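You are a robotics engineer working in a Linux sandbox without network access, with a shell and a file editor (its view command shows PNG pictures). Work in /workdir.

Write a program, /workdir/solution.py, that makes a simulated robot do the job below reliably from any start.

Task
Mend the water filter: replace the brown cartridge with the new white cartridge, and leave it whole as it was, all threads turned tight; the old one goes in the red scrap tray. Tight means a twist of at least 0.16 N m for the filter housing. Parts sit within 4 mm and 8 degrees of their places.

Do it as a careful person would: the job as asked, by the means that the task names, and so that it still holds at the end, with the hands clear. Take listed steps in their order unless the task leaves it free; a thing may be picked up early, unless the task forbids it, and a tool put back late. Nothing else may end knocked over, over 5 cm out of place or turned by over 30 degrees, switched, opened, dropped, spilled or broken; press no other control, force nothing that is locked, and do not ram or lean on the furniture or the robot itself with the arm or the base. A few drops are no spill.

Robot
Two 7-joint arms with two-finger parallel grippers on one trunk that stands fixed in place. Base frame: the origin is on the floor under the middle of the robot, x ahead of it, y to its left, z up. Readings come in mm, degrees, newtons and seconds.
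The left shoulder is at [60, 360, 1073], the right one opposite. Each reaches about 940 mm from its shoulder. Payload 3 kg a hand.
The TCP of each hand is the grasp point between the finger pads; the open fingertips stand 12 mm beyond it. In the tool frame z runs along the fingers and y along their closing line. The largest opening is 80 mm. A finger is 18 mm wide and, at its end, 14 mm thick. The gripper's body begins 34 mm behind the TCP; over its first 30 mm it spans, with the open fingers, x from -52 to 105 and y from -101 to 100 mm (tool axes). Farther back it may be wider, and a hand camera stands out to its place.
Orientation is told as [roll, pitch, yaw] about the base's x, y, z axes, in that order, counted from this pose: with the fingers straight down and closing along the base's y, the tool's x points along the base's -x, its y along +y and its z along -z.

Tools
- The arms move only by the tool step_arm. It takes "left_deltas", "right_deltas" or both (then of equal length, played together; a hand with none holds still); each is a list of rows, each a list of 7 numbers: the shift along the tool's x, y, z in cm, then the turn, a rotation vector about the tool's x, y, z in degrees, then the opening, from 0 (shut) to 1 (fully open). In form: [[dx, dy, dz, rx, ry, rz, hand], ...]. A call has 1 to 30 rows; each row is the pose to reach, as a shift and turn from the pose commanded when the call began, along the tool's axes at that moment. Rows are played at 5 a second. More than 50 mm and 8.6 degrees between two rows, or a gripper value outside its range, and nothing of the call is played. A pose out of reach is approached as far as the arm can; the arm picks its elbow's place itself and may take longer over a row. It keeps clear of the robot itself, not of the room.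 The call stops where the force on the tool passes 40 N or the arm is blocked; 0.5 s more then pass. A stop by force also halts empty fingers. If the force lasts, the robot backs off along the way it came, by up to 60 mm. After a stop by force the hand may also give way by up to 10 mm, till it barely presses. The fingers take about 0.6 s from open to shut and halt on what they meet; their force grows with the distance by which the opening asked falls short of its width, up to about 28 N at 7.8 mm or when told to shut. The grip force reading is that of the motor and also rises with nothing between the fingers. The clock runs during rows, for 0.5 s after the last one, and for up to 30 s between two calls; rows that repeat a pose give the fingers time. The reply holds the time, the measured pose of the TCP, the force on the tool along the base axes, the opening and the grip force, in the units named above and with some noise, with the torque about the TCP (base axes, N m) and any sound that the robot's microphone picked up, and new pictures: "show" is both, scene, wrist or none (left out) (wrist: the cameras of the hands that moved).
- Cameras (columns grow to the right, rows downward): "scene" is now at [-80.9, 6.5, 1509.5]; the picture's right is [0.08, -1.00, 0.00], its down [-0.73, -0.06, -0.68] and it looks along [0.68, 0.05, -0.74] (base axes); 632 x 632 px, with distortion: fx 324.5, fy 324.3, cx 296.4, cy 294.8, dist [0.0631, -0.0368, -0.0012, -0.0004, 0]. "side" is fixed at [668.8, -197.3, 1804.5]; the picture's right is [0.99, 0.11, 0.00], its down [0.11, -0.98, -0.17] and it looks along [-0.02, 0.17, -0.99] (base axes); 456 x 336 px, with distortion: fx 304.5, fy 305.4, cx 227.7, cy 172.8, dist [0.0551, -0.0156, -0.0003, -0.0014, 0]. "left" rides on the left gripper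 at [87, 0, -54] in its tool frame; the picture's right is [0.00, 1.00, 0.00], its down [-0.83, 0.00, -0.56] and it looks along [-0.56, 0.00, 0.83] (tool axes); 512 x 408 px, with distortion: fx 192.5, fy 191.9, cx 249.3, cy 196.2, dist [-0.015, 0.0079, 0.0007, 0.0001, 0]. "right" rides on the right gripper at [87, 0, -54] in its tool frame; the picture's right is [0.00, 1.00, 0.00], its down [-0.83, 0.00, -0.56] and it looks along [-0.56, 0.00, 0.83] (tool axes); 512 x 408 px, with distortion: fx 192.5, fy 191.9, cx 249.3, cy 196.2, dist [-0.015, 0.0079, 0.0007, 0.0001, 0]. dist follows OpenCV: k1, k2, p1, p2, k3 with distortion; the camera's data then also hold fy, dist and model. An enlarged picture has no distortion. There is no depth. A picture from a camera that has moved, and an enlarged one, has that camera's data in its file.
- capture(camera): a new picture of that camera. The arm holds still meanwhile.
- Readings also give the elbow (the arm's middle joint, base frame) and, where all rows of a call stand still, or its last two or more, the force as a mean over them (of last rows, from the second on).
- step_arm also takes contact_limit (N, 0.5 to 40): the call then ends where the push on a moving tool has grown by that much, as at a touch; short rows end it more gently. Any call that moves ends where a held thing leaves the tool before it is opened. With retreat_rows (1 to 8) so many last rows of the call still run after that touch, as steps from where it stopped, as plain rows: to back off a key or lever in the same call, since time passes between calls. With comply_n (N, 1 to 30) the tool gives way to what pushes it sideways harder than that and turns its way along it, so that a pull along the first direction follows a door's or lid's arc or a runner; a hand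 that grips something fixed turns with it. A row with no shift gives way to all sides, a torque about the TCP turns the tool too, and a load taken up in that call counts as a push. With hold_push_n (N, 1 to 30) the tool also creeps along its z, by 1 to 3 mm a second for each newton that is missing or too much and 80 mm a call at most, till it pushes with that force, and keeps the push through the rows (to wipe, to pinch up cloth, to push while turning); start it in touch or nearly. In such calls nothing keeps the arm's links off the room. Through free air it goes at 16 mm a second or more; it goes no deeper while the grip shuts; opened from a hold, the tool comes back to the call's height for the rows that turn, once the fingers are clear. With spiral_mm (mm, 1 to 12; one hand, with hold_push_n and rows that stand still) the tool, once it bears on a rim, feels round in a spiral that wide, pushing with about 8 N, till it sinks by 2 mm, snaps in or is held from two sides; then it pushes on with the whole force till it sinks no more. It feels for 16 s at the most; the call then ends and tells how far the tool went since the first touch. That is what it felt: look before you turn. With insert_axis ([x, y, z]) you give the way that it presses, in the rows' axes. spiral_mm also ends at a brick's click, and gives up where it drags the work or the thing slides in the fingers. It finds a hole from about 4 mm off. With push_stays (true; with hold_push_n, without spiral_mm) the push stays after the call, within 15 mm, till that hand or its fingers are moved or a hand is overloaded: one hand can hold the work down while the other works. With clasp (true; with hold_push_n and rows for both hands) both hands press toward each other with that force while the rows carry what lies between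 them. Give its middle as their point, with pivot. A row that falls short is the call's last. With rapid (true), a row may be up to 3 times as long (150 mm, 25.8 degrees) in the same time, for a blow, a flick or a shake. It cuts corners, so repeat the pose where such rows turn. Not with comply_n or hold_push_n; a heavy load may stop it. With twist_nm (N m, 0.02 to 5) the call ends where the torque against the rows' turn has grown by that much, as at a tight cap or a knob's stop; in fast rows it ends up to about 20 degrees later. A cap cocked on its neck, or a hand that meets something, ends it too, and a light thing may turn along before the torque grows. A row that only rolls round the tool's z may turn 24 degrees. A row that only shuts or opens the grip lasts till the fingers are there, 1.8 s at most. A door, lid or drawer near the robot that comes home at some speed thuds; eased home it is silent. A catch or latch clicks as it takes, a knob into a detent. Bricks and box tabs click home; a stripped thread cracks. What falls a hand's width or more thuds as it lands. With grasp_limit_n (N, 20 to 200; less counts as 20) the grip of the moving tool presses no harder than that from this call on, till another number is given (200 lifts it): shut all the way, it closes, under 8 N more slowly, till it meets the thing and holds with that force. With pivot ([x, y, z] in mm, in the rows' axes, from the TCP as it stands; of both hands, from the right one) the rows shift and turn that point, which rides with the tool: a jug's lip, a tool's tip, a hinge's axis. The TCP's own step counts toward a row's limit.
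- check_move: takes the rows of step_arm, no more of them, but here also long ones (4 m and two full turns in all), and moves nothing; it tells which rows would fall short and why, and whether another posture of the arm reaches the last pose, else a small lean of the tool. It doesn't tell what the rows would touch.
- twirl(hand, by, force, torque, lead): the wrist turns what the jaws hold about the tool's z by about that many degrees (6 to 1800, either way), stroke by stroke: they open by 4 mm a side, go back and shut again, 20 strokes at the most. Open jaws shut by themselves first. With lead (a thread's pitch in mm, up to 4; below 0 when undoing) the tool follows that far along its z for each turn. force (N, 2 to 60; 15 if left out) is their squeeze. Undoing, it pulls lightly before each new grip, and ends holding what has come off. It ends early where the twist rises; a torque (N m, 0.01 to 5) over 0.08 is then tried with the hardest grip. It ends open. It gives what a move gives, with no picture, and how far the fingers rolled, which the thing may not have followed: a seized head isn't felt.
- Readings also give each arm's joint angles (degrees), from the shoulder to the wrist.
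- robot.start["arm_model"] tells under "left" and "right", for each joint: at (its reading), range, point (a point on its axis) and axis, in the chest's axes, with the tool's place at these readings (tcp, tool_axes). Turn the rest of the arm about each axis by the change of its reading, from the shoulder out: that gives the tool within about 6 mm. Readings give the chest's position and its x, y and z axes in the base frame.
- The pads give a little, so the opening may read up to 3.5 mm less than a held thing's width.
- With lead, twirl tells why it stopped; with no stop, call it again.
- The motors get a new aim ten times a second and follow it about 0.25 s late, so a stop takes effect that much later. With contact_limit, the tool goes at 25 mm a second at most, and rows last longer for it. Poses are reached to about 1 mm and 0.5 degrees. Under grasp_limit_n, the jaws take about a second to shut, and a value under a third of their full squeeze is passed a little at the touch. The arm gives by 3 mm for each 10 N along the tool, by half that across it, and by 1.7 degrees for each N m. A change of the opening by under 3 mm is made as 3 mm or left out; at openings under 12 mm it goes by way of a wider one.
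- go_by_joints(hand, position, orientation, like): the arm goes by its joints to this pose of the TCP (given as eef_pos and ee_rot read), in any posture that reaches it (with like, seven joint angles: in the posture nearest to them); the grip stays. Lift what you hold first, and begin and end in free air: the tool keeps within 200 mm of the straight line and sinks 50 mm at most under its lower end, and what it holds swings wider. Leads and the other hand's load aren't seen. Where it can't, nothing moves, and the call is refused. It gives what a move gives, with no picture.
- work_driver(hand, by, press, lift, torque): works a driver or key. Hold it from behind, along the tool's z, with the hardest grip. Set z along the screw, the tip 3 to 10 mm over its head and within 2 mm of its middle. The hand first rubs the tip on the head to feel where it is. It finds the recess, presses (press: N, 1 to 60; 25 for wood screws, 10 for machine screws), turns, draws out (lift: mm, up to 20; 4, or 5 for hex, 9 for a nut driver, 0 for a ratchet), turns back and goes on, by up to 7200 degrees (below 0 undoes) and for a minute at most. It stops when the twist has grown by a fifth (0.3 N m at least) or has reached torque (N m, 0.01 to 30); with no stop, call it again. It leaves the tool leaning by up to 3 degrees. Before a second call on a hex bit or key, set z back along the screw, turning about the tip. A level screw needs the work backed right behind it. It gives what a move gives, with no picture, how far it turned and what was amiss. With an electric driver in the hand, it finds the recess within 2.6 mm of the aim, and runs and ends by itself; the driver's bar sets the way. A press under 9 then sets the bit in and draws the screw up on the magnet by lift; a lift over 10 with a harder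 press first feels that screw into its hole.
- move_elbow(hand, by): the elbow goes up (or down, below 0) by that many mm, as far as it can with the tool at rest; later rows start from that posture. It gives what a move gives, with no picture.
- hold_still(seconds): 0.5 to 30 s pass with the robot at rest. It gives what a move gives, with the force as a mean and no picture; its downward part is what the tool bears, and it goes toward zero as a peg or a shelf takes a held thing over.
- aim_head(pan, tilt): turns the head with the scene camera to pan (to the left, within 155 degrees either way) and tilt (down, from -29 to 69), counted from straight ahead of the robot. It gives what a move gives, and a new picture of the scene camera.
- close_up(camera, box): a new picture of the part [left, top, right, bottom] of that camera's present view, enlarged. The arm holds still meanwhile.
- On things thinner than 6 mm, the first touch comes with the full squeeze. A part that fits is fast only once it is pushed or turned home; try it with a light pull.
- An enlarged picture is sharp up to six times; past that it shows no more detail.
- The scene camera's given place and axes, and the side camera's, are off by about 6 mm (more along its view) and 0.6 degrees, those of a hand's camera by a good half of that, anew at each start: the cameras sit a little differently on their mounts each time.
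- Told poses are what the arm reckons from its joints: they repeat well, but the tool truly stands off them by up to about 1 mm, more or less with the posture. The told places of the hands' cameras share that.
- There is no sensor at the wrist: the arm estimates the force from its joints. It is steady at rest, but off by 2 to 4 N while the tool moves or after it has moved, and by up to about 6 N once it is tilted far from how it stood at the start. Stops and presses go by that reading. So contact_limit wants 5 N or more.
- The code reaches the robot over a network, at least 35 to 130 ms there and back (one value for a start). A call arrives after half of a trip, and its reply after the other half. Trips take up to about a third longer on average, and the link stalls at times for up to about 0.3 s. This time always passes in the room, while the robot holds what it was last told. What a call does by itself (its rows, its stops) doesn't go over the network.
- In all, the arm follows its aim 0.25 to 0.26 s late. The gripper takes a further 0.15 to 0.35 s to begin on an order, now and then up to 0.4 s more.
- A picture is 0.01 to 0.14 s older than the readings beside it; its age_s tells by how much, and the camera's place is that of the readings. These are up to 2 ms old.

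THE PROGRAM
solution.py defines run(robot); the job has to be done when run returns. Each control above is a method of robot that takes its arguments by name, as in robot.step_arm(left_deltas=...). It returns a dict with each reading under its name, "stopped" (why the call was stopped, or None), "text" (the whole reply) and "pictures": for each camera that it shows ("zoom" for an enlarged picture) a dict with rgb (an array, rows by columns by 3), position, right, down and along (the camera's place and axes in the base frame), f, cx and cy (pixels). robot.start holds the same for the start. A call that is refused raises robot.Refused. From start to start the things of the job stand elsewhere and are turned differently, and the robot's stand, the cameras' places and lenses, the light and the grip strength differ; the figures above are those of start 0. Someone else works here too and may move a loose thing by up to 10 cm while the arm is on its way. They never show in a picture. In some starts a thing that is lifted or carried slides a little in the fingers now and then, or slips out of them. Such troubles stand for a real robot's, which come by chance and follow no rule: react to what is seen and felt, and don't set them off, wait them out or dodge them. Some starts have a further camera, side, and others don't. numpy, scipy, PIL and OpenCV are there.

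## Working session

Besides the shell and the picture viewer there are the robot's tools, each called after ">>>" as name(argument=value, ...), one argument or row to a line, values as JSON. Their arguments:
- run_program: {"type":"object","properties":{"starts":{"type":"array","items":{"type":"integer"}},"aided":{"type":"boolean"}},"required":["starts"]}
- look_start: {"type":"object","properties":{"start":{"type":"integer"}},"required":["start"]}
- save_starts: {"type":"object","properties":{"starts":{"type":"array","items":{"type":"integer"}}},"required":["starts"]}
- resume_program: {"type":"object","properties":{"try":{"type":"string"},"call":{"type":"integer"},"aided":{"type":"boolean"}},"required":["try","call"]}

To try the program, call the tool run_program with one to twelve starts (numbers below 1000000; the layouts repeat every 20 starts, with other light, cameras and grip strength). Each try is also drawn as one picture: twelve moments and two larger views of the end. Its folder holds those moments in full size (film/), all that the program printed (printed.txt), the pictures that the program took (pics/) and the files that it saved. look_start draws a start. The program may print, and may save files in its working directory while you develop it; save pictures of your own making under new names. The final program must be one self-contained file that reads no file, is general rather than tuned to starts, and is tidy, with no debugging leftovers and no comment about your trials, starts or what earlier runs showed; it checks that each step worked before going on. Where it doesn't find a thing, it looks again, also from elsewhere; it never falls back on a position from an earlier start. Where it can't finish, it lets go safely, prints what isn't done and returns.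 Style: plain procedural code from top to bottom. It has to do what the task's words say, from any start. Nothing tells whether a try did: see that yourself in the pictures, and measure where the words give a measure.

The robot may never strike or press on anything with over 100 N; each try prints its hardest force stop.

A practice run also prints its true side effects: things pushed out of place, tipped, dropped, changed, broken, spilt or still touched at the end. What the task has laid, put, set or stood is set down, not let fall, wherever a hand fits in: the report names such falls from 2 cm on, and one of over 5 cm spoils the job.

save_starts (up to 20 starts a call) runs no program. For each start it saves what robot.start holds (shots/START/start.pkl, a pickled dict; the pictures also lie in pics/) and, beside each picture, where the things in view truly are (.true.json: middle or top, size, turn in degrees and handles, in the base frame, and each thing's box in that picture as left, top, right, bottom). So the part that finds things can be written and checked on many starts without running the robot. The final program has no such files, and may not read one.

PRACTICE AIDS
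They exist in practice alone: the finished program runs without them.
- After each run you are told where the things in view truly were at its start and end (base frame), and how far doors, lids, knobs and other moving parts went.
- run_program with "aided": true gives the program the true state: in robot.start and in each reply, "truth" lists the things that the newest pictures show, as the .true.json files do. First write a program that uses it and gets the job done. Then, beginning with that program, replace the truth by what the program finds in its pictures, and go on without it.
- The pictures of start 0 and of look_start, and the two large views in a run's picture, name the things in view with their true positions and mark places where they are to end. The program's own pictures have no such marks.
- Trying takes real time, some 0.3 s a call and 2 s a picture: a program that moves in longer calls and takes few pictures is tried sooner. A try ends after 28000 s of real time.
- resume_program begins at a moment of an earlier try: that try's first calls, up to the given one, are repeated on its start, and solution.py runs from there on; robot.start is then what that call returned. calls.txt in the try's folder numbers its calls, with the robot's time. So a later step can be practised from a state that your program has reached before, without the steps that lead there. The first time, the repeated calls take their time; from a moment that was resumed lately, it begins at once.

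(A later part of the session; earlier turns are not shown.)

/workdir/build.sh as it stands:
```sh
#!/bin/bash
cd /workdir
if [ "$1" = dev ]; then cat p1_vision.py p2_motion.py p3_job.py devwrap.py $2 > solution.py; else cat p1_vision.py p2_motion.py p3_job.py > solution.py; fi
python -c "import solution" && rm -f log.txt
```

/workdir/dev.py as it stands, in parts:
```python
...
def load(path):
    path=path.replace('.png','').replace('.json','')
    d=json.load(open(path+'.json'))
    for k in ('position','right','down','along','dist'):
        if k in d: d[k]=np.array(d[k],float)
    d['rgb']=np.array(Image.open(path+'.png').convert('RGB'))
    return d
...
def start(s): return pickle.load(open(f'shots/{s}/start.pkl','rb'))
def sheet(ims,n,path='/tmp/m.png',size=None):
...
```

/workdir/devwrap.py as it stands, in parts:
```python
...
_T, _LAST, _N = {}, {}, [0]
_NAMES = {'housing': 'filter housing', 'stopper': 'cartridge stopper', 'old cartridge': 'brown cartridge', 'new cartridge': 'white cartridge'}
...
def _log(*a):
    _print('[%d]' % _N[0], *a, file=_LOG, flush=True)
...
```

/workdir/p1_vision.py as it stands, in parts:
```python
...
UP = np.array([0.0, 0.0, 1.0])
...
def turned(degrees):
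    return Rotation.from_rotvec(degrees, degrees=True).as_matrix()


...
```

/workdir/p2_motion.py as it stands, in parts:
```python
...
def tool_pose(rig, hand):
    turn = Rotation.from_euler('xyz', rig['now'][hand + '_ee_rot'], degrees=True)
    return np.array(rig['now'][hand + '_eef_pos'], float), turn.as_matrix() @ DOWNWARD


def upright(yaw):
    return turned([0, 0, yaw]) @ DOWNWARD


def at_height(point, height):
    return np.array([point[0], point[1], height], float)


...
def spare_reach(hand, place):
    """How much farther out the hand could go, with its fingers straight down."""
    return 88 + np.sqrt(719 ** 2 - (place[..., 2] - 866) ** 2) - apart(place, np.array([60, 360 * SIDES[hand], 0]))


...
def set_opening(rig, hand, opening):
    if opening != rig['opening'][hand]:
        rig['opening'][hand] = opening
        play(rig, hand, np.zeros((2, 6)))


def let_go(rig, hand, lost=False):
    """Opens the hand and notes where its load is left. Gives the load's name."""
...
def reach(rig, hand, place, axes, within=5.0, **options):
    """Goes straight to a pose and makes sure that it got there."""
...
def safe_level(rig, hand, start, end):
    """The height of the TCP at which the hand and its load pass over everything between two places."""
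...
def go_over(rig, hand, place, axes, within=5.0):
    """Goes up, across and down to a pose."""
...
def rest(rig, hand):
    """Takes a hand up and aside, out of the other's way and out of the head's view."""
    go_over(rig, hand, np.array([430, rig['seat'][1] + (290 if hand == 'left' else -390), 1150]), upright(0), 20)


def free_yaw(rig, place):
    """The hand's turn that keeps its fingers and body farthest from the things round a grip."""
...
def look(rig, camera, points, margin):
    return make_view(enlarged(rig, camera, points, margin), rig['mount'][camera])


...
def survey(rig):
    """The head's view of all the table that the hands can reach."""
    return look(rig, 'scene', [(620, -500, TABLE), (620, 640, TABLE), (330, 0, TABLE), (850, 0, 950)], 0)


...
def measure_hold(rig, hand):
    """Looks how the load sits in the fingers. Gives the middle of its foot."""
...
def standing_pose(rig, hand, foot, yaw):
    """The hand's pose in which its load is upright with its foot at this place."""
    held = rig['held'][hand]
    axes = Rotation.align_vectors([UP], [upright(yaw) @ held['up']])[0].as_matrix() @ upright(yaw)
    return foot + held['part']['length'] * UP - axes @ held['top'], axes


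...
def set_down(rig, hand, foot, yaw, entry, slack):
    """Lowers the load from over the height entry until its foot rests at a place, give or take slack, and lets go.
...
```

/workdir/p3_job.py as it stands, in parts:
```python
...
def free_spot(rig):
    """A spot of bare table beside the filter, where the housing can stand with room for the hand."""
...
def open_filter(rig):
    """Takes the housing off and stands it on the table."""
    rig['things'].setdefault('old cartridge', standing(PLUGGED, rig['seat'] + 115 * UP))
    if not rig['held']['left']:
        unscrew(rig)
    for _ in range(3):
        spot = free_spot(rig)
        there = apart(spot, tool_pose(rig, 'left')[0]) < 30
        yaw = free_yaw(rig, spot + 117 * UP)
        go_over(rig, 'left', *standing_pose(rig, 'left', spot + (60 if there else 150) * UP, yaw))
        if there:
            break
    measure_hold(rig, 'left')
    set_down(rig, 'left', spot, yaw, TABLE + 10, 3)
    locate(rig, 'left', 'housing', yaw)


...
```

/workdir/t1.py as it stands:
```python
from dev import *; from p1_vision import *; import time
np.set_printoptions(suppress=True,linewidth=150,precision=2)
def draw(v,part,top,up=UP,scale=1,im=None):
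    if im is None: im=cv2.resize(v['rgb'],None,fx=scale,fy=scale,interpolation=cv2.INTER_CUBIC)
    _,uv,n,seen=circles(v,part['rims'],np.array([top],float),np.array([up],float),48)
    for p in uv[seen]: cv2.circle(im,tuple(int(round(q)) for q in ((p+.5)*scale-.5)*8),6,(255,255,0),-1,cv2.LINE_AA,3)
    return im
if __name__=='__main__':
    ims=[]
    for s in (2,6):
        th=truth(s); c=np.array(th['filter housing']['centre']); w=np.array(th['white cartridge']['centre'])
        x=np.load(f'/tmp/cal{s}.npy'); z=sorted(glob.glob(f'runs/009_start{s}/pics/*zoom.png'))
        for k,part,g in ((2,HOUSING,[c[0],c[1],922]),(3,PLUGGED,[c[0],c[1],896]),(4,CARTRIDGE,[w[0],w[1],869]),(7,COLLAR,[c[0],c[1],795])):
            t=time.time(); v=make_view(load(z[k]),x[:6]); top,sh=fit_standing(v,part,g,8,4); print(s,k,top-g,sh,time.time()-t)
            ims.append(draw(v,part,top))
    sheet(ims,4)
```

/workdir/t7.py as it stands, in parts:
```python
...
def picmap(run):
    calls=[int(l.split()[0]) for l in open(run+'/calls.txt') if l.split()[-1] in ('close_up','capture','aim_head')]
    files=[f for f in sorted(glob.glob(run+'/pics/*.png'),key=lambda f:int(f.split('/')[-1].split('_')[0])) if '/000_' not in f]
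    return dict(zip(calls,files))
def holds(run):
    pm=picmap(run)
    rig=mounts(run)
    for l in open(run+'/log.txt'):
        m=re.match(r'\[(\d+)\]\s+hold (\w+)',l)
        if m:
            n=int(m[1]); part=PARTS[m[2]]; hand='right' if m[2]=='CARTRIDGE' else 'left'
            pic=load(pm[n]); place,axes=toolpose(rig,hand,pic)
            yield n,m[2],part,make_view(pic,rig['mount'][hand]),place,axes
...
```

View /tmp/m.png

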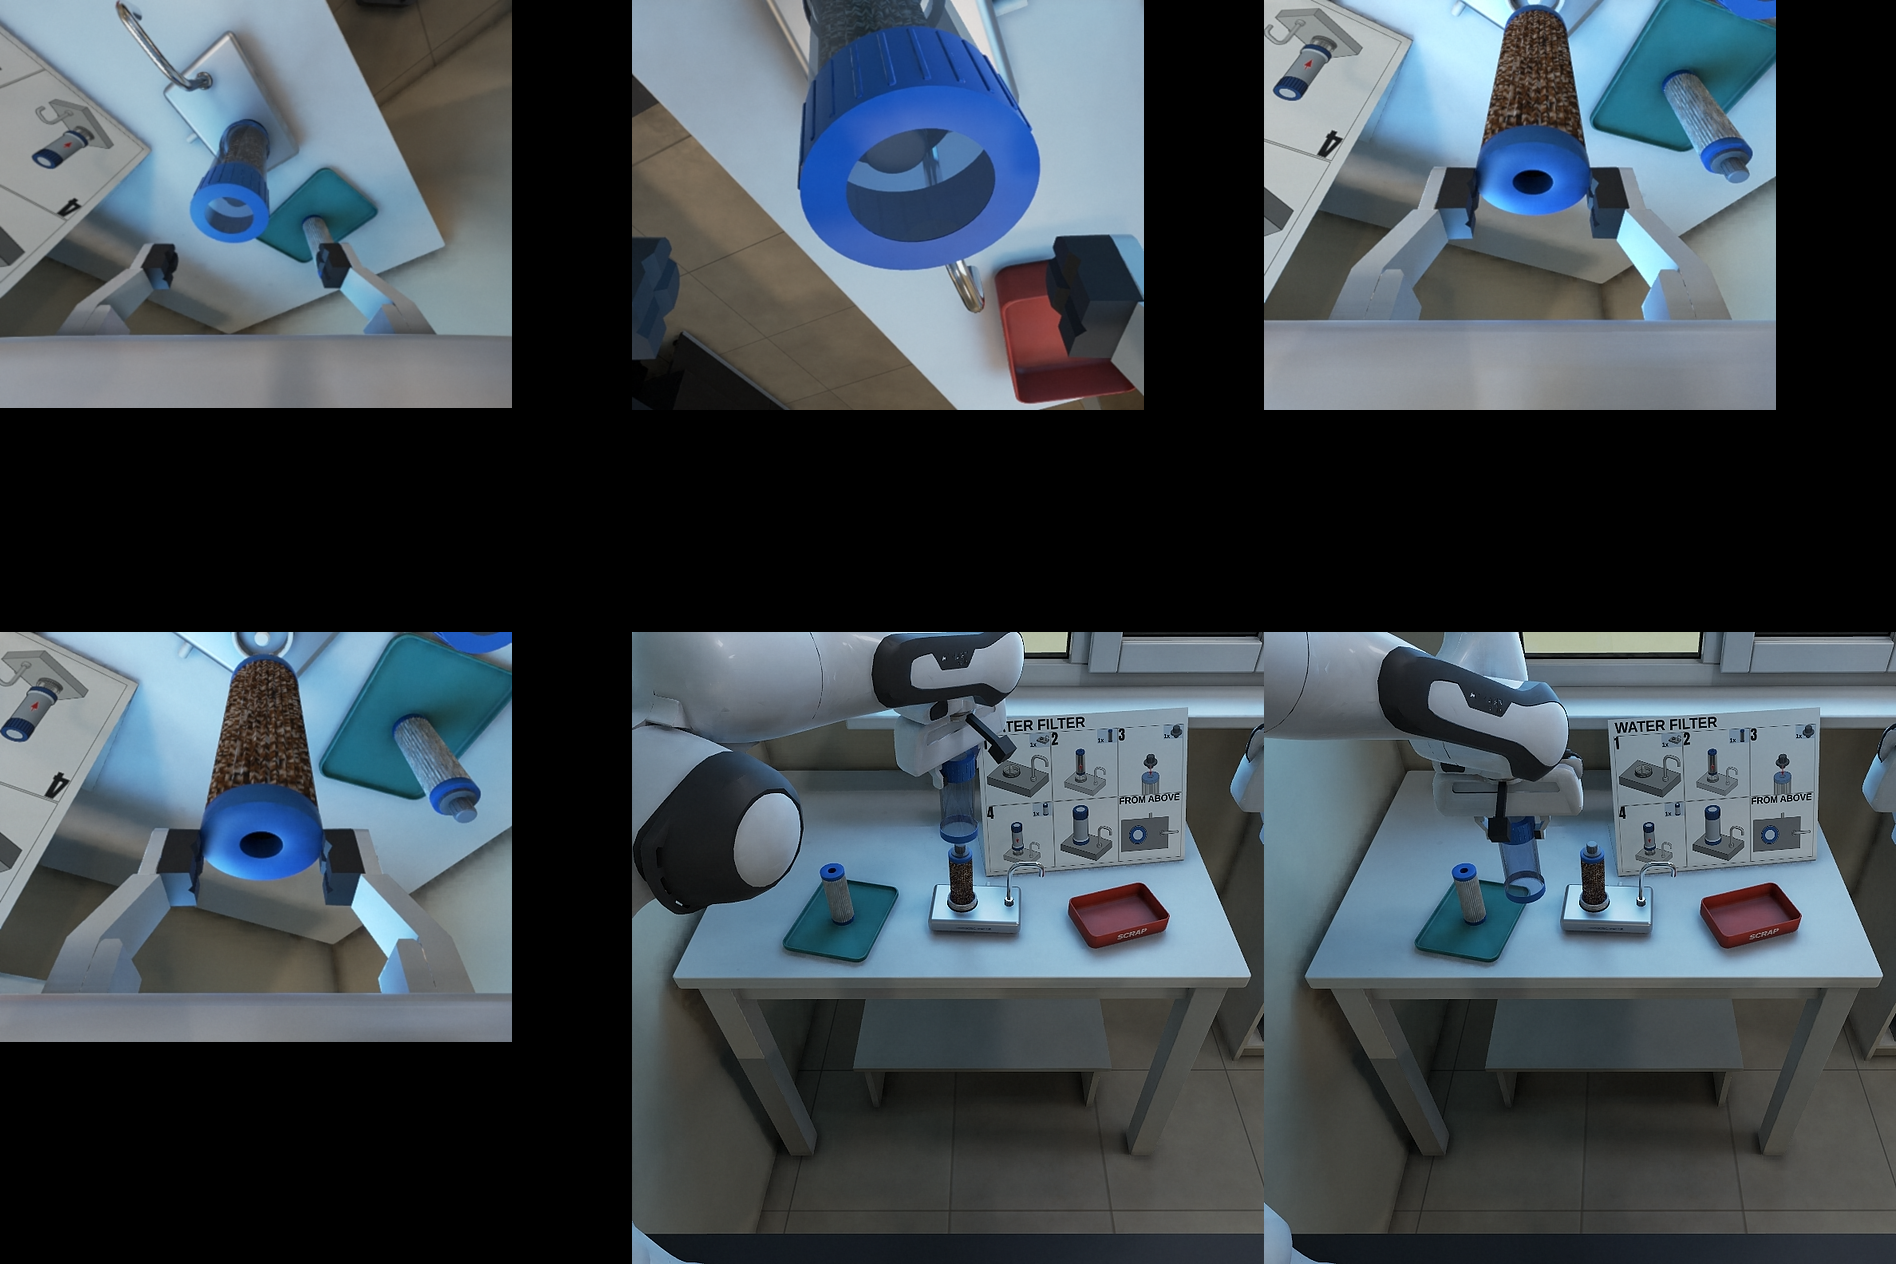

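```bash
cd /workdir
python - <<'EOF'
p=open('p3_job.py').read()
a=p.index("    for _ in range(3):\n        spot = free_spot(rig)"); b=p.index("    measure_hold(rig, 'left')\n    set_down(rig, 'left', spot")
p=p[:a]+"""    spot = free_spot(rig)
    yaw = free_yaw(rig, spot + 117 * UP)
    go_over(rig, 'left', *standing_pose(rig, 'left', spot + 60 * UP, yaw))
"""+p[b:]
open('p3_job.py','w').write(p)
EOF
cat > fault0.py <<'EOF'

# dev only: topple one part, take pictures, stop
class _Stop(Exception): pass
_lift0 = lift
_F = {}
def lift(rig, hand, height):
    if 'rng' not in _F:
        k = int(abs(rig['robot'].start['left_eef_pos'][0] * 10 + rig['robot'].start['right_eef_pos'][1] * 7)); _F['rng'] = np.random.default_rng(k)
        _F['who'] = ['new cartridge', 'old cartridge', 'stopper', 'housing', 'new cartridge', 'stopper'][k % 6]; _log('fault', _F['who'])
    name = rig['held'][hand]['name']
    if name != _F['who'] or name == 'housing' and height > 850: return _lift0(rig, hand, height)
    p, a = tool_pose(rig, hand); az = _F['rng'].uniform(0, 2 * np.pi); d = np.array([np.cos(az), np.sin(az), 0])
    reach(rig, hand, p + 38 * UP, a, step=15)
    reach(rig, hand, p + 38 * UP + (25 * d if name == 'stopper' else 0), turned(np.cross(UP, d) * (15 if name == 'stopper' else 22)) @ a, step=15)
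    foot = p.copy(); let_go(rig, hand, lost=True); set_opening(rig, hand, 80)
    for yaw in (0, -90):
        reach(rig, hand, at_height(foot, 1030), upright(yaw), 30); look(rig, hand, at_height(foot, 770), 190)
    for n in ('cartridge stopper', _NAMES[name]):
        c = np.array(_T[n]['centre'])
        if c[2] > 740 and spare_reach(hand, c + 140 * UP) > 0:
            for yaw in (-60, 30):
                reach(rig, hand, at_height(c, 1000), upright(yaw), 30); reach(rig, hand, at_height(c, max(safe_level(rig, hand, c, c), c[2] + 90)), upright(yaw), 30); look(rig, hand, c, 50 if 'stopper' in n else 100)
                _log('close', n, _T[n])
    rest(rig, hand); survey(rig)
    _pickle.dump((({k: v for k, v in rig.items() if k not in ('robot', 'now')}), dict(_T), name, hand, foot), open('rig_999.pkl', 'wb'))
    raise _Stop()
_run0 = run
def run(robot):
    try: _run0(robot)
    except _Stop: pass
EOF
./build.sh dev fault0.py
```

```text
(no output)
```

>>> run_program(
  starts=[18,19,30,31,32,33,34,35,36,37,38,39],
  aided=true,
)

```text
start 18: the program ran to its end; ended at 133 s after 97 calls; force stops 0; side effects: filter plug on the floor; picture: runs/015_start18/film.png
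truly, at the start (base frame, mm): water filter base middle [545.0, 36.0, 815.0], turned -96.0 degrees; white cartridge middle [599.0, 259.0, 811.0], turned -87.0 degrees; cartridge stopper middle [541.0, 81.0, 899.0], turned -96.0 degrees; filter housing middle [541.0, 81.0, 852.0], turned -96.0 degrees; brown cartridge middle [541.0, 81.0, 838.0], turned -96.0 degrees; filter scrap top [568.0, -235.0, 754.0], turned -73.0 degrees; water filter leaflet middle [799.0, -211.0, 883.0], turned -86.0 degrees; red scrap tray middle [568.0, -235.0, 767.0], turned -73.0 degrees; teal tray middle [599.0, 259.0, 756.0], turned -87.0 degrees
truly, at the end (base frame, mm): water filter base middle [545.0, 36.0, 815.0], turned -96.0 degrees; white cartridge middle [599.0, 259.0, 811.0], turned -87.0 degrees; cartridge stopper middle [868.0, 297.0, 15.0], turned -160.0 degrees; filter housing middle [800.0, 239.0, 820.0], turned 1.0 degrees; brown cartridge middle [541.0, 81.0, 838.0], turned -96.0 degrees; filter scrap top [568.0, -235.0, 754.0], turned -73.0 degrees; red scrap tray middle [568.0, -235.0, 767.0], turned -73.0 degrees; teal tray middle [599.0, 259.0, 756.0], turned -87.0 degrees

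start 19: the program ran to its end; ended at 229 s after 162 calls; force stops 0; side effects: filter plug on the floor; picture: runs/015_start19/film.png
truly, at the start (base frame, mm): water filter base middle [673.0, 75.0, 815.0], turned -106.0 degrees; white cartridge middle [676.0, 326.0, 811.0], turned -108.0 degrees; cartridge stopper middle [677.0, 120.0, 899.0], turned -106.0 degrees; filter housing middle [677.0, 120.0, 852.0], turned -106.0 degrees; brown cartridge middle [677.0, 120.0, 838.0], turned -106.0 degrees; filter scrap top [657.0, -218.0, 754.0], turned -90.0 degrees; red scrap tray middle [657.0, -218.0, 767.0], turned -90.0 degrees; teal tray middle [676.0, 326.0, 756.0], turned -108.0 degrees; water filter leaflet middle [937.0, -153.0, 883.0], turned -97.0 degrees
truly, at the end (base frame, mm): water filter base middle [673.0, 75.0, 815.0], turned -106.0 degrees; white cartridge middle [651.0, 313.0, 775.0], turned -63.0 degrees; cartridge stopper middle [541.0, 88.0, 15.0], turned -67.0 degrees; filter housing middle [762.0, 464.0, 820.0], turned -8.0 degrees; brown cartridge middle [654.0, -217.0, 811.0], turned -121.0 degrees; filter scrap top [657.0, -217.0, 754.0], turned -90.0 degrees

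start 30: the program ran to its end; ended at 226 s after 163 calls; force stops 0; side effects: filter plug on the floor; picture: runs/015_start30/film.png
truly, at the start (base frame, mm): water filter base middle [450.0, -56.0, 815.0], turned -73.0 degrees; white cartridge middle [506.0, 263.0, 811.0], turned -98.0 degrees; cartridge stopper middle [428.0, -16.0, 899.0], turned -73.0 degrees; filter housing middle [428.0, -16.0, 852.0], turned -73.0 degrees; brown cartridge middle [428.0, -16.0, 838.0], turned -73.0 degrees; filter scrap top [463.0, -303.0, 754.0], turned -90.0 degrees; water filter leaflet middle [701.0, -231.0, 883.0], turned -88.0 degrees; teal tray middle [506.0, 263.0, 756.0], turned -98.0 degrees; red scrap tray middle [463.0, -303.0, 767.0], turned -90.0 degrees
truly, at the end (base frame, mm): water filter base middle [450.0, -56.0, 815.0], turned -73.0 degrees; white cartridge middle [486.0, 296.0, 775.0], turned 51.0 degrees; cartridge stopper middle [777.0, -319.0, 15.0], turned -123.0 degrees; filter housing middle [679.0, 164.0, 820.0], turned 24.0 degrees; brown cartridge middle [461.0, -305.0, 811.0], turned -42.0 degrees; filter scrap top [462.0, -303.0, 754.0], turned -90.0 degrees; teal tray middle [507.0, 263.0, 756.0], turned -98.0 degrees; red scrap tray middle [462.0, -303.0, 767.0], turned -90.0 degrees; water filter leaflet middle [701.0, -231.0, 883.0], turned -88.0 degrees

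start 31: the program ran to its end; ended at 159 s after 116 calls; force stops 0; side effects: none; picture: runs/015_start31/film.png
truly, at the start (base frame, mm): water filter base middle [704.0, -34.0, 815.0], turned -113.0 degrees; white cartridge middle [713.0, 206.0, 811.0], turned -90.0 degrees; cartridge stopper middle [714.0, 10.0, 899.0], turned -113.0 degrees; filter housing middle [714.0, 10.0, 852.0], turned -113.0 degrees; brown cartridge middle [714.0, 10.0, 838.0], turned -113.0 degrees; filter scrap top [702.0, -302.0, 754.0], turned -79.0 degrees; red scrap tray middle [702.0, -302.0, 767.0], turned -79.0 degrees; teal tray middle [713.0, 206.0, 756.0], turned -90.0 degrees
truly, at the end (base frame, mm): water filter base middle [704.0, -34.0, 815.0], turned -113.0 degrees; white cartridge middle [713.0, 206.0, 811.0], turned -90.0 degrees; cartridge stopper middle [774.0, 92.0, 765.0], turned 106.0 degrees; filter housing middle [714.0, 356.0, 820.0], turned -15.0 degrees; brown cartridge middle [714.0, 10.0, 838.0], turned -113.0 degrees; filter scrap top [702.0, -302.0, 754.0], turned -79.0 degrees

start 32: the program ran to its end; ended at 234 s after 166 calls; force stops 0; side effects: none; picture: runs/015_start32/film.png
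truly, at the start (base frame, mm): water filter base middle [564.0, 12.0, 815.0], turned -100.0 degrees; white cartridge middle [618.0, 296.0, 811.0], turned -122.0 degrees; cartridge stopper middle [563.0, 58.0, 899.0], turned -100.0 degrees; filter housing middle [563.0, 58.0, 852.0], turned -100.0 degrees; brown cartridge middle [563.0, 58.0, 838.0], turned -100.0 degrees; filter scrap top [563.0, -234.0, 754.0], turned -74.0 degrees; red scrap tray middle [563.0, -234.0, 767.0], turned -74.0 degrees; water filter leaflet middle [788.0, -171.0, 883.0], turned -86.0 degrees; teal tray middle [618.0, 296.0, 756.0], turned -122.0 degrees
truly, at the end (base frame, mm): water filter base middle [565.0, 13.0, 815.0], turned -99.0 degrees; white cartridge middle [634.0, 321.0, 779.0], turned -122.0 degrees; cartridge stopper middle [742.0, 494.0, 765.0], turned -145.0 degrees; filter housing middle [781.0, 211.0, 820.0], turned -1.0 degrees; brown cartridge middle [561.0, -233.0, 811.0], turned -129.0 degrees; filter scrap top [564.0, -234.0, 754.0], turned -74.0 degrees; red scrap tray middle [564.0, -234.0, 767.0], turned -74.0 degrees; teal tray middle [618.0, 296.0, 756.0], turned -122.0 degrees

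start 33: the program ran to its end; ended at 141 s after 99 calls; force stops 0; side effects: none; picture: runs/015_start33/film.png
truly, at the start (base frame, mm): water filter base middle [641.0, 48.0, 815.0], turned -90.0 degrees; white cartridge middle [722.0, 331.0, 811.0], turned -69.0 degrees; cartridge stopper middle [632.0, 93.0, 899.0], turned -90.0 degrees; filter housing middle [632.0, 93.0, 852.0], turned -90.0 degrees; brown cartridge middle [632.0, 93.0, 838.0], turned -90.0 degrees; filter scrap top [652.0, -182.0, 754.0], turned -91.0 degrees; red scrap tray middle [652.0, -182.0, 767.0], turned -91.0 degrees; water filter leaflet middle [914.0, -146.0, 883.0], turned -109.0 degrees; teal tray middle [722.0, 331.0, 756.0], turned -69.0 degrees
truly, at the end (base frame, mm): water filter base middle [641.0, 48.0, 815.0], turned -90.0 degrees; white cartridge middle [722.0, 331.0, 811.0], turned -69.0 degrees; cartridge stopper middle [907.0, 221.0, 765.0], turned 42.0 degrees; filter housing middle [594.0, 456.0, 820.0], turned 9.0 degrees; brown cartridge middle [633.0, 93.0, 838.0], turned -90.0 degrees; filter scrap top [652.0, -182.0, 754.0], turned -91.0 degrees

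start 34: the program ran to its end; ended at 237 s after 181 calls; force stops 0; side effects: none; picture: runs/015_start34/film.png
truly, at the start (base frame, mm): water filter base middle [731.0, 12.0, 815.0], turned -78.0 degrees; white cartridge middle [757.0, 330.0, 811.0], turned -87.0 degrees; cartridge stopper middle [713.0, 54.0, 899.0], turned -78.0 degrees; filter housing middle [713.0, 54.0, 852.0], turned -78.0 degrees; brown cartridge middle [713.0, 54.0, 838.0], turned -78.0 degrees; filter scrap top [705.0, -242.0, 754.0], turned -69.0 degrees; red scrap tray middle [705.0, -242.0, 767.0], turned -69.0 degrees
truly, at the end (base frame, mm): water filter base middle [731.0, 12.0, 815.0], turned -78.0 degrees; white cartridge middle [746.0, 307.0, 774.0], turned -35.0 degrees; cartridge stopper middle [707.0, 255.0, 777.0], turned -48.0 degrees; filter housing middle [635.0, 182.0, 820.0], turned 19.0 degrees; brown cartridge middle [703.0, -243.0, 811.0], turned -72.0 degrees; filter scrap top [705.0, -242.0, 754.0], turned -69.0 degrees
Could not put the old cartridge in the red tray: the old cartridge slipped out.

start 35: the program ran to its end; ended at 160 s after 112 calls; force stops 0; side effects: none; picture: runs/015_start35/film.png
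truly, at the start (base frame, mm): water filter base middle [568.0, 52.0, 815.0], turned -58.0 degrees; white cartridge middle [614.0, 300.0, 811.0], turned -108.0 degrees; cartridge stopper middle [537.0, 85.0, 899.0], turned -58.0 degrees; filter housing middle [537.0, 85.0, 852.0], turned -58.0 degrees; brown cartridge middle [537.0, 85.0, 838.0], turned -58.0 degrees; filter scrap top [617.0, -221.0, 754.0], turned -70.0 degrees; water filter leaflet middle [821.0, -178.0, 883.0], turned -88.0 degrees; red scrap tray middle [617.0, -221.0, 767.0], turned -70.0 degrees; teal tray middle [614.0, 300.0, 756.0], turned -108.0 degrees
truly, at the end (base frame, mm): water filter base middle [568.0, 52.0, 815.0], turned -58.0 degrees; white cartridge middle [614.0, 300.0, 811.0], turned -108.0 degrees; cartridge stopper middle [527.0, 140.0, 795.0], turned -64.0 degrees; filter housing middle [799.0, 271.0, 820.0], turned 40.0 degrees; brown cartridge middle [537.0, 85.0, 838.0], turned -58.0 degrees; filter scrap top [617.0, -221.0, 754.0], turned -70.0 degrees; red scrap tray middle [617.0, -221.0, 767.0], turned -70.0 degrees; teal tray middle [614.0, 300.0, 756.0], turned -108.0 degrees

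start 36: the program ran to its end; ended at 235 s after 173 calls; force stops 0; side effects: none; picture: runs/015_start36/film.png
truly, at the start (base frame, mm): water filter base middle [605.0, 16.0, 815.0], turned -127.0 degrees; white cartridge middle [637.0, 328.0, 811.0], turned -78.0 degrees; cartridge stopper middle [625.0, 57.0, 899.0], turned -127.0 degrees; filter housing middle [625.0, 57.0, 852.0], turned -127.0 degrees; brown cartridge middle [625.0, 57.0, 838.0], turned -127.0 degrees; filter scrap top [626.0, -230.0, 754.0], turned -73.0 degrees; red scrap tray middle [626.0, -230.0, 767.0], turned -73.0 degrees; teal tray middle [637.0, 328.0, 756.0], turned -78.0 degrees
truly, at the end (base frame, mm): water filter base middle [605.0, 16.0, 815.0], turned -127.0 degrees; white cartridge middle [610.0, 302.0, 775.0], turned -47.0 degrees; cartridge stopper middle [501.0, 193.0, 765.0], turned -29.0 degrees; filter housing middle [789.0, 212.0, 820.0], turned -31.0 degrees; brown cartridge middle [623.0, -232.0, 811.0], turned -127.0 degrees; filter scrap top [626.0, -230.0, 754.0], turned -73.0 degrees; red scrap tray middle [626.0, -230.0, 767.0], turned -73.0 degrees; teal tray middle [637.0, 328.0, 756.0], turned -78.0 degrees

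start 37: the program ran to its end; ended at 261 s after 191 calls; force stops 0; side effects: none; picture: runs/015_start37/film.png
truly, at the start (base frame, mm): water filter base middle [724.0, 2.0, 815.0], turned -107.0 degrees; white cartridge middle [720.0, 287.0, 811.0], turned -127.0 degrees; cartridge stopper middle [729.0, 47.0, 899.0], turned -107.0 degrees; filter housing middle [729.0, 47.0, 852.0], turned -107.0 degrees; brown cartridge middle [729.0, 47.0, 838.0], turned -107.0 degrees; filter scrap top [690.0, -279.0, 754.0], turned -107.0 degrees; red scrap tray middle [690.0, -279.0, 767.0], turned -107.0 degrees; teal tray middle [720.0, 287.0, 756.0], turned -127.0 degrees
truly, at the end (base frame, mm): water filter base middle [724.0, 2.0, 815.0], turned -107.0 degrees; white cartridge middle [770.0, 295.0, 775.0], turned 80.0 degrees; cartridge stopper middle [1205.0, 182.0, 765.0], turned -122.0 degrees; filter housing middle [634.0, 159.0, 820.0], turned -10.0 degrees; brown cartridge middle [693.0, -280.0, 811.0], turned -120.0 degrees; filter scrap top [691.0, -279.0, 754.0], turned -107.0 degrees
Could not put the old cartridge in the red tray: the old cartridge slipped out.
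Could not set the new cartridge on the filter: the new cartridge slipped out.

start 38: the program ran to its end; ended at 215 s after 160 calls; force stops 0; side effects: filter plug on the floor; picture: runs/015_start38/film.png
truly, at the start (base frame, mm): water filter base middle [545.0, 36.0, 815.0], turned -96.0 degrees; white cartridge middle [600.0, 259.0, 811.0], turned -87.0 degrees; cartridge stopper middle [541.0, 81.0, 899.0], turned -96.0 degrees; filter housing middle [541.0, 81.0, 852.0], turned -96.0 degrees; brown cartridge middle [541.0, 81.0, 838.0], turned -96.0 degrees; filter scrap top [568.0, -236.0, 754.0], turned -73.0 degrees; red scrap tray middle [568.0, -236.0, 767.0], turned -73.0 degrees; water filter leaflet middle [799.0, -211.0, 883.0], turned -86.0 degrees; teal tray middle [600.0, 259.0, 756.0], turned -87.0 degrees
truly, at the end (base frame, mm): water filter base middle [545.0, 36.0, 815.0], turned -96.0 degrees; white cartridge middle [570.0, 266.0, 775.0], turned -94.0 degrees; cartridge stopper middle [-553.0, 499.0, 15.0], turned -113.0 degrees; filter housing middle [753.0, 401.0, 820.0], turned 2.0 degrees; brown cartridge middle [566.0, -236.0, 811.0], turned -125.0 degrees; filter scrap top [569.0, -235.0, 754.0], turned -73.0 degrees; red scrap tray middle [569.0, -235.0, 767.0], turned -73.0 degrees; teal tray middle [600.0, 259.0, 756.0], turned -87.0 degrees

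start 39: the program ran to its end; ended at 140 s after 104 calls; force stops 0; side effects: none; picture: runs/015_start39/film.png
truly, at the start (base frame, mm): water filter base middle [673.0, 75.0, 815.0], turned -106.0 degrees; white cartridge middle [676.0, 326.0, 811.0], turned -108.0 degrees; cartridge stopper middle [677.0, 120.0, 899.0], turned -106.0 degrees; filter housing middle [677.0, 120.0, 852.0], turned -106.0 degrees; brown cartridge middle [677.0, 120.0, 838.0], turned -106.0 degrees; filter scrap top [657.0, -218.0, 754.0], turned -90.0 degrees; red scrap tray middle [657.0, -218.0, 767.0], turned -90.0 degrees; teal tray middle [676.0, 326.0, 756.0], turned -108.0 degrees; water filter leaflet middle [937.0, -153.0, 883.0], turned -97.0 degrees
truly, at the end (base frame, mm): water filter base middle [673.0, 75.0, 815.0], turned -106.0 degrees; white cartridge middle [676.0, 326.0, 811.0], turned -108.0 degrees; cartridge stopper middle [1109.0, 167.0, 765.0], turned -45.0 degrees; filter housing middle [758.0, 456.0, 820.0], turned -8.0 degrees; brown cartridge middle [677.0, 120.0, 838.0], turned -106.0 degrees; filter scrap top [657.0, -218.0, 754.0], turned -90.0 degrees
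```

```bash
cd /workdir; for s in 34 37; do grep -E "LOST|left the|>>" runs/015_start$s/log.txt | cut -c1-250; done; grep -h "close" runs/015_*/log.txt | grep -o "close [a-z ]*\|'centre': [^]]*]\|'tilt': [0-9]*" | tr '\n' ' ' | sed 's/close/\n/g' | uniq; grep -h "close" runs/015_start31/log.txt | head -1
python - <<'EOF'
from t7 import *
ims=[]
for s in (31,35,36,34):
    run=f'runs/015_start{s}'; pm=picmap(run); ks=sorted(pm)
    first=[int(l[1:l.index(']')]) for l in open(run+'/log.txt') if ' close ' in l]
    k0=ks.index(first[0])
    for k in (ks[k0-2],first[0],first[1],first[-1]): ims.append(load(pm[k])['rgb'])
sheet(ims,4,size=(460,368))
EOF
```

```text
[123]   stop 165.8 stopped in row 5 (right hand): the held thing left the tool; the commanded pose 
[123]   let go old cartridge 165.8 foot [714.3  53.  837.8] [-1.0, -1.6, 1.0] LOST
[127]   LOST state [('white car', [757.0, 330.0, 811.0], 0), ('cartridge', [757.0, 330.0, 872.0], 0), ('filter ho', [635.0, 182.0, 820.0], 0), ('brown car', [714.0, 54.0, 838.0], 0)]
[127] >> Could not put the old cartridge in the red tray: the old cartridge slipped out.
[158]   let go new cartridge 209.6 foot [778.2 363.1 800.9] [-0.4, 0.7, 0.2] LOST
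[162]   LOST state [('white car', [746.0, 307.0, 774.0], 90), ('cartridge', [707.0, 255.0, 777.0], 76), ('filter ho', [635.0, 182.0, 820.0], 0), ('brown car', [703.0, -243.0, 811.0], 0)]
[122]   stop 173.3 stopped in row 5 (right hand): the held thing left the tool; the commanded pose 
[122]   let go old cartridge 173.3 foot [730.   47.6 846.9] [1.4, 2.4, -0.1] LOST
[126]   LOST state [('white car', [720.0, 287.0, 811.0], 0), ('cartridge', [720.0, 286.0, 872.0], 0), ('filter ho', [634.0, 159.0, 820.0], 0), ('brown car', [729.0, 48.0, 838.0], 0)]
[126] >> Could not put the old cartridge in the red tray: the old cartridge slipped out.
[161]   stop 225.0 stopped in row 3 (left hand): the held thing left the tool; the commanded pose i
[161]   let go new cartridge 225.0 foot [718.2 287.1 792.7] [0.3, -1.4, 0.8] LOST
[165]   LOST state [('white car', [719.0, 285.0, 811.0], 0), ('cartridge', [719.0, 286.0, 872.0], 0), ('filter ho', [634.0, 159.0, 820.0], 0), ('brown car', [693.0, -280.0, 811.0], 0)]
[165] >> Could not set the new cartridge on the filter: the new cartridge slipped out.
[174]   let go new cartridge 239.8 foot [685.6 264.8 800.6] [-0.1, -1.8, -0.9] LOST
[178]   LOST state [('white car', [770.0, 295.0, 775.0], 90), ('cartridge', [1205.0, 182.0, 765.0], 117), ('filter ho', [634.0, 159.0, 820.0], 0), ('brown car', [693.0, -280.0, 811.0], 0)]

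 white cartridge  'centre': [651.0, 313.0, 775.0] 'tilt': 90 
 white cartridge  'centre': [486.0, 296.0, 775.0] 'tilt': 90 
 cartridge stopper  'centre': [774.0, 92.0, 765.0] 'tilt': 117 
 cartridge stopper  'centre': [742.0, 494.0, 765.0] 'tilt': 117 
 white cartridge  'centre': [634.0, 321.0, 779.0] 'tilt': 86 
 cartridge stopper  'centre': [707.0, 255.0, 777.0] 'tilt': 76 
 white cartridge  'centre': [746.0, 307.0, 774.0] 'tilt': 90 
 cartridge stopper  'centre': [527.0, 140.0, 795.0] 'tilt': 48 
 cartridge stopper  'centre': [501.0, 193.0, 765.0] 'tilt': 117 
 white cartridge  'centre': [610.0, 302.0, 775.0] 'tilt': 90 
 white cartridge  'centre': [770.0, 295.0, 775.0] 'tilt': 90 
 white cartridge  'centre': [570.0, 266.0, 775.0] 'tilt': 90 
[105] close cartridge stopper {'name': 'cartridge stopper', 'centre': [774.0, 92.0, 765.0], 'size': [32.0, 32.0, 31.0], 'yaw': 106.0, 'tilt': 117, 'foot_top_z': [738.0, 791.0]}
```

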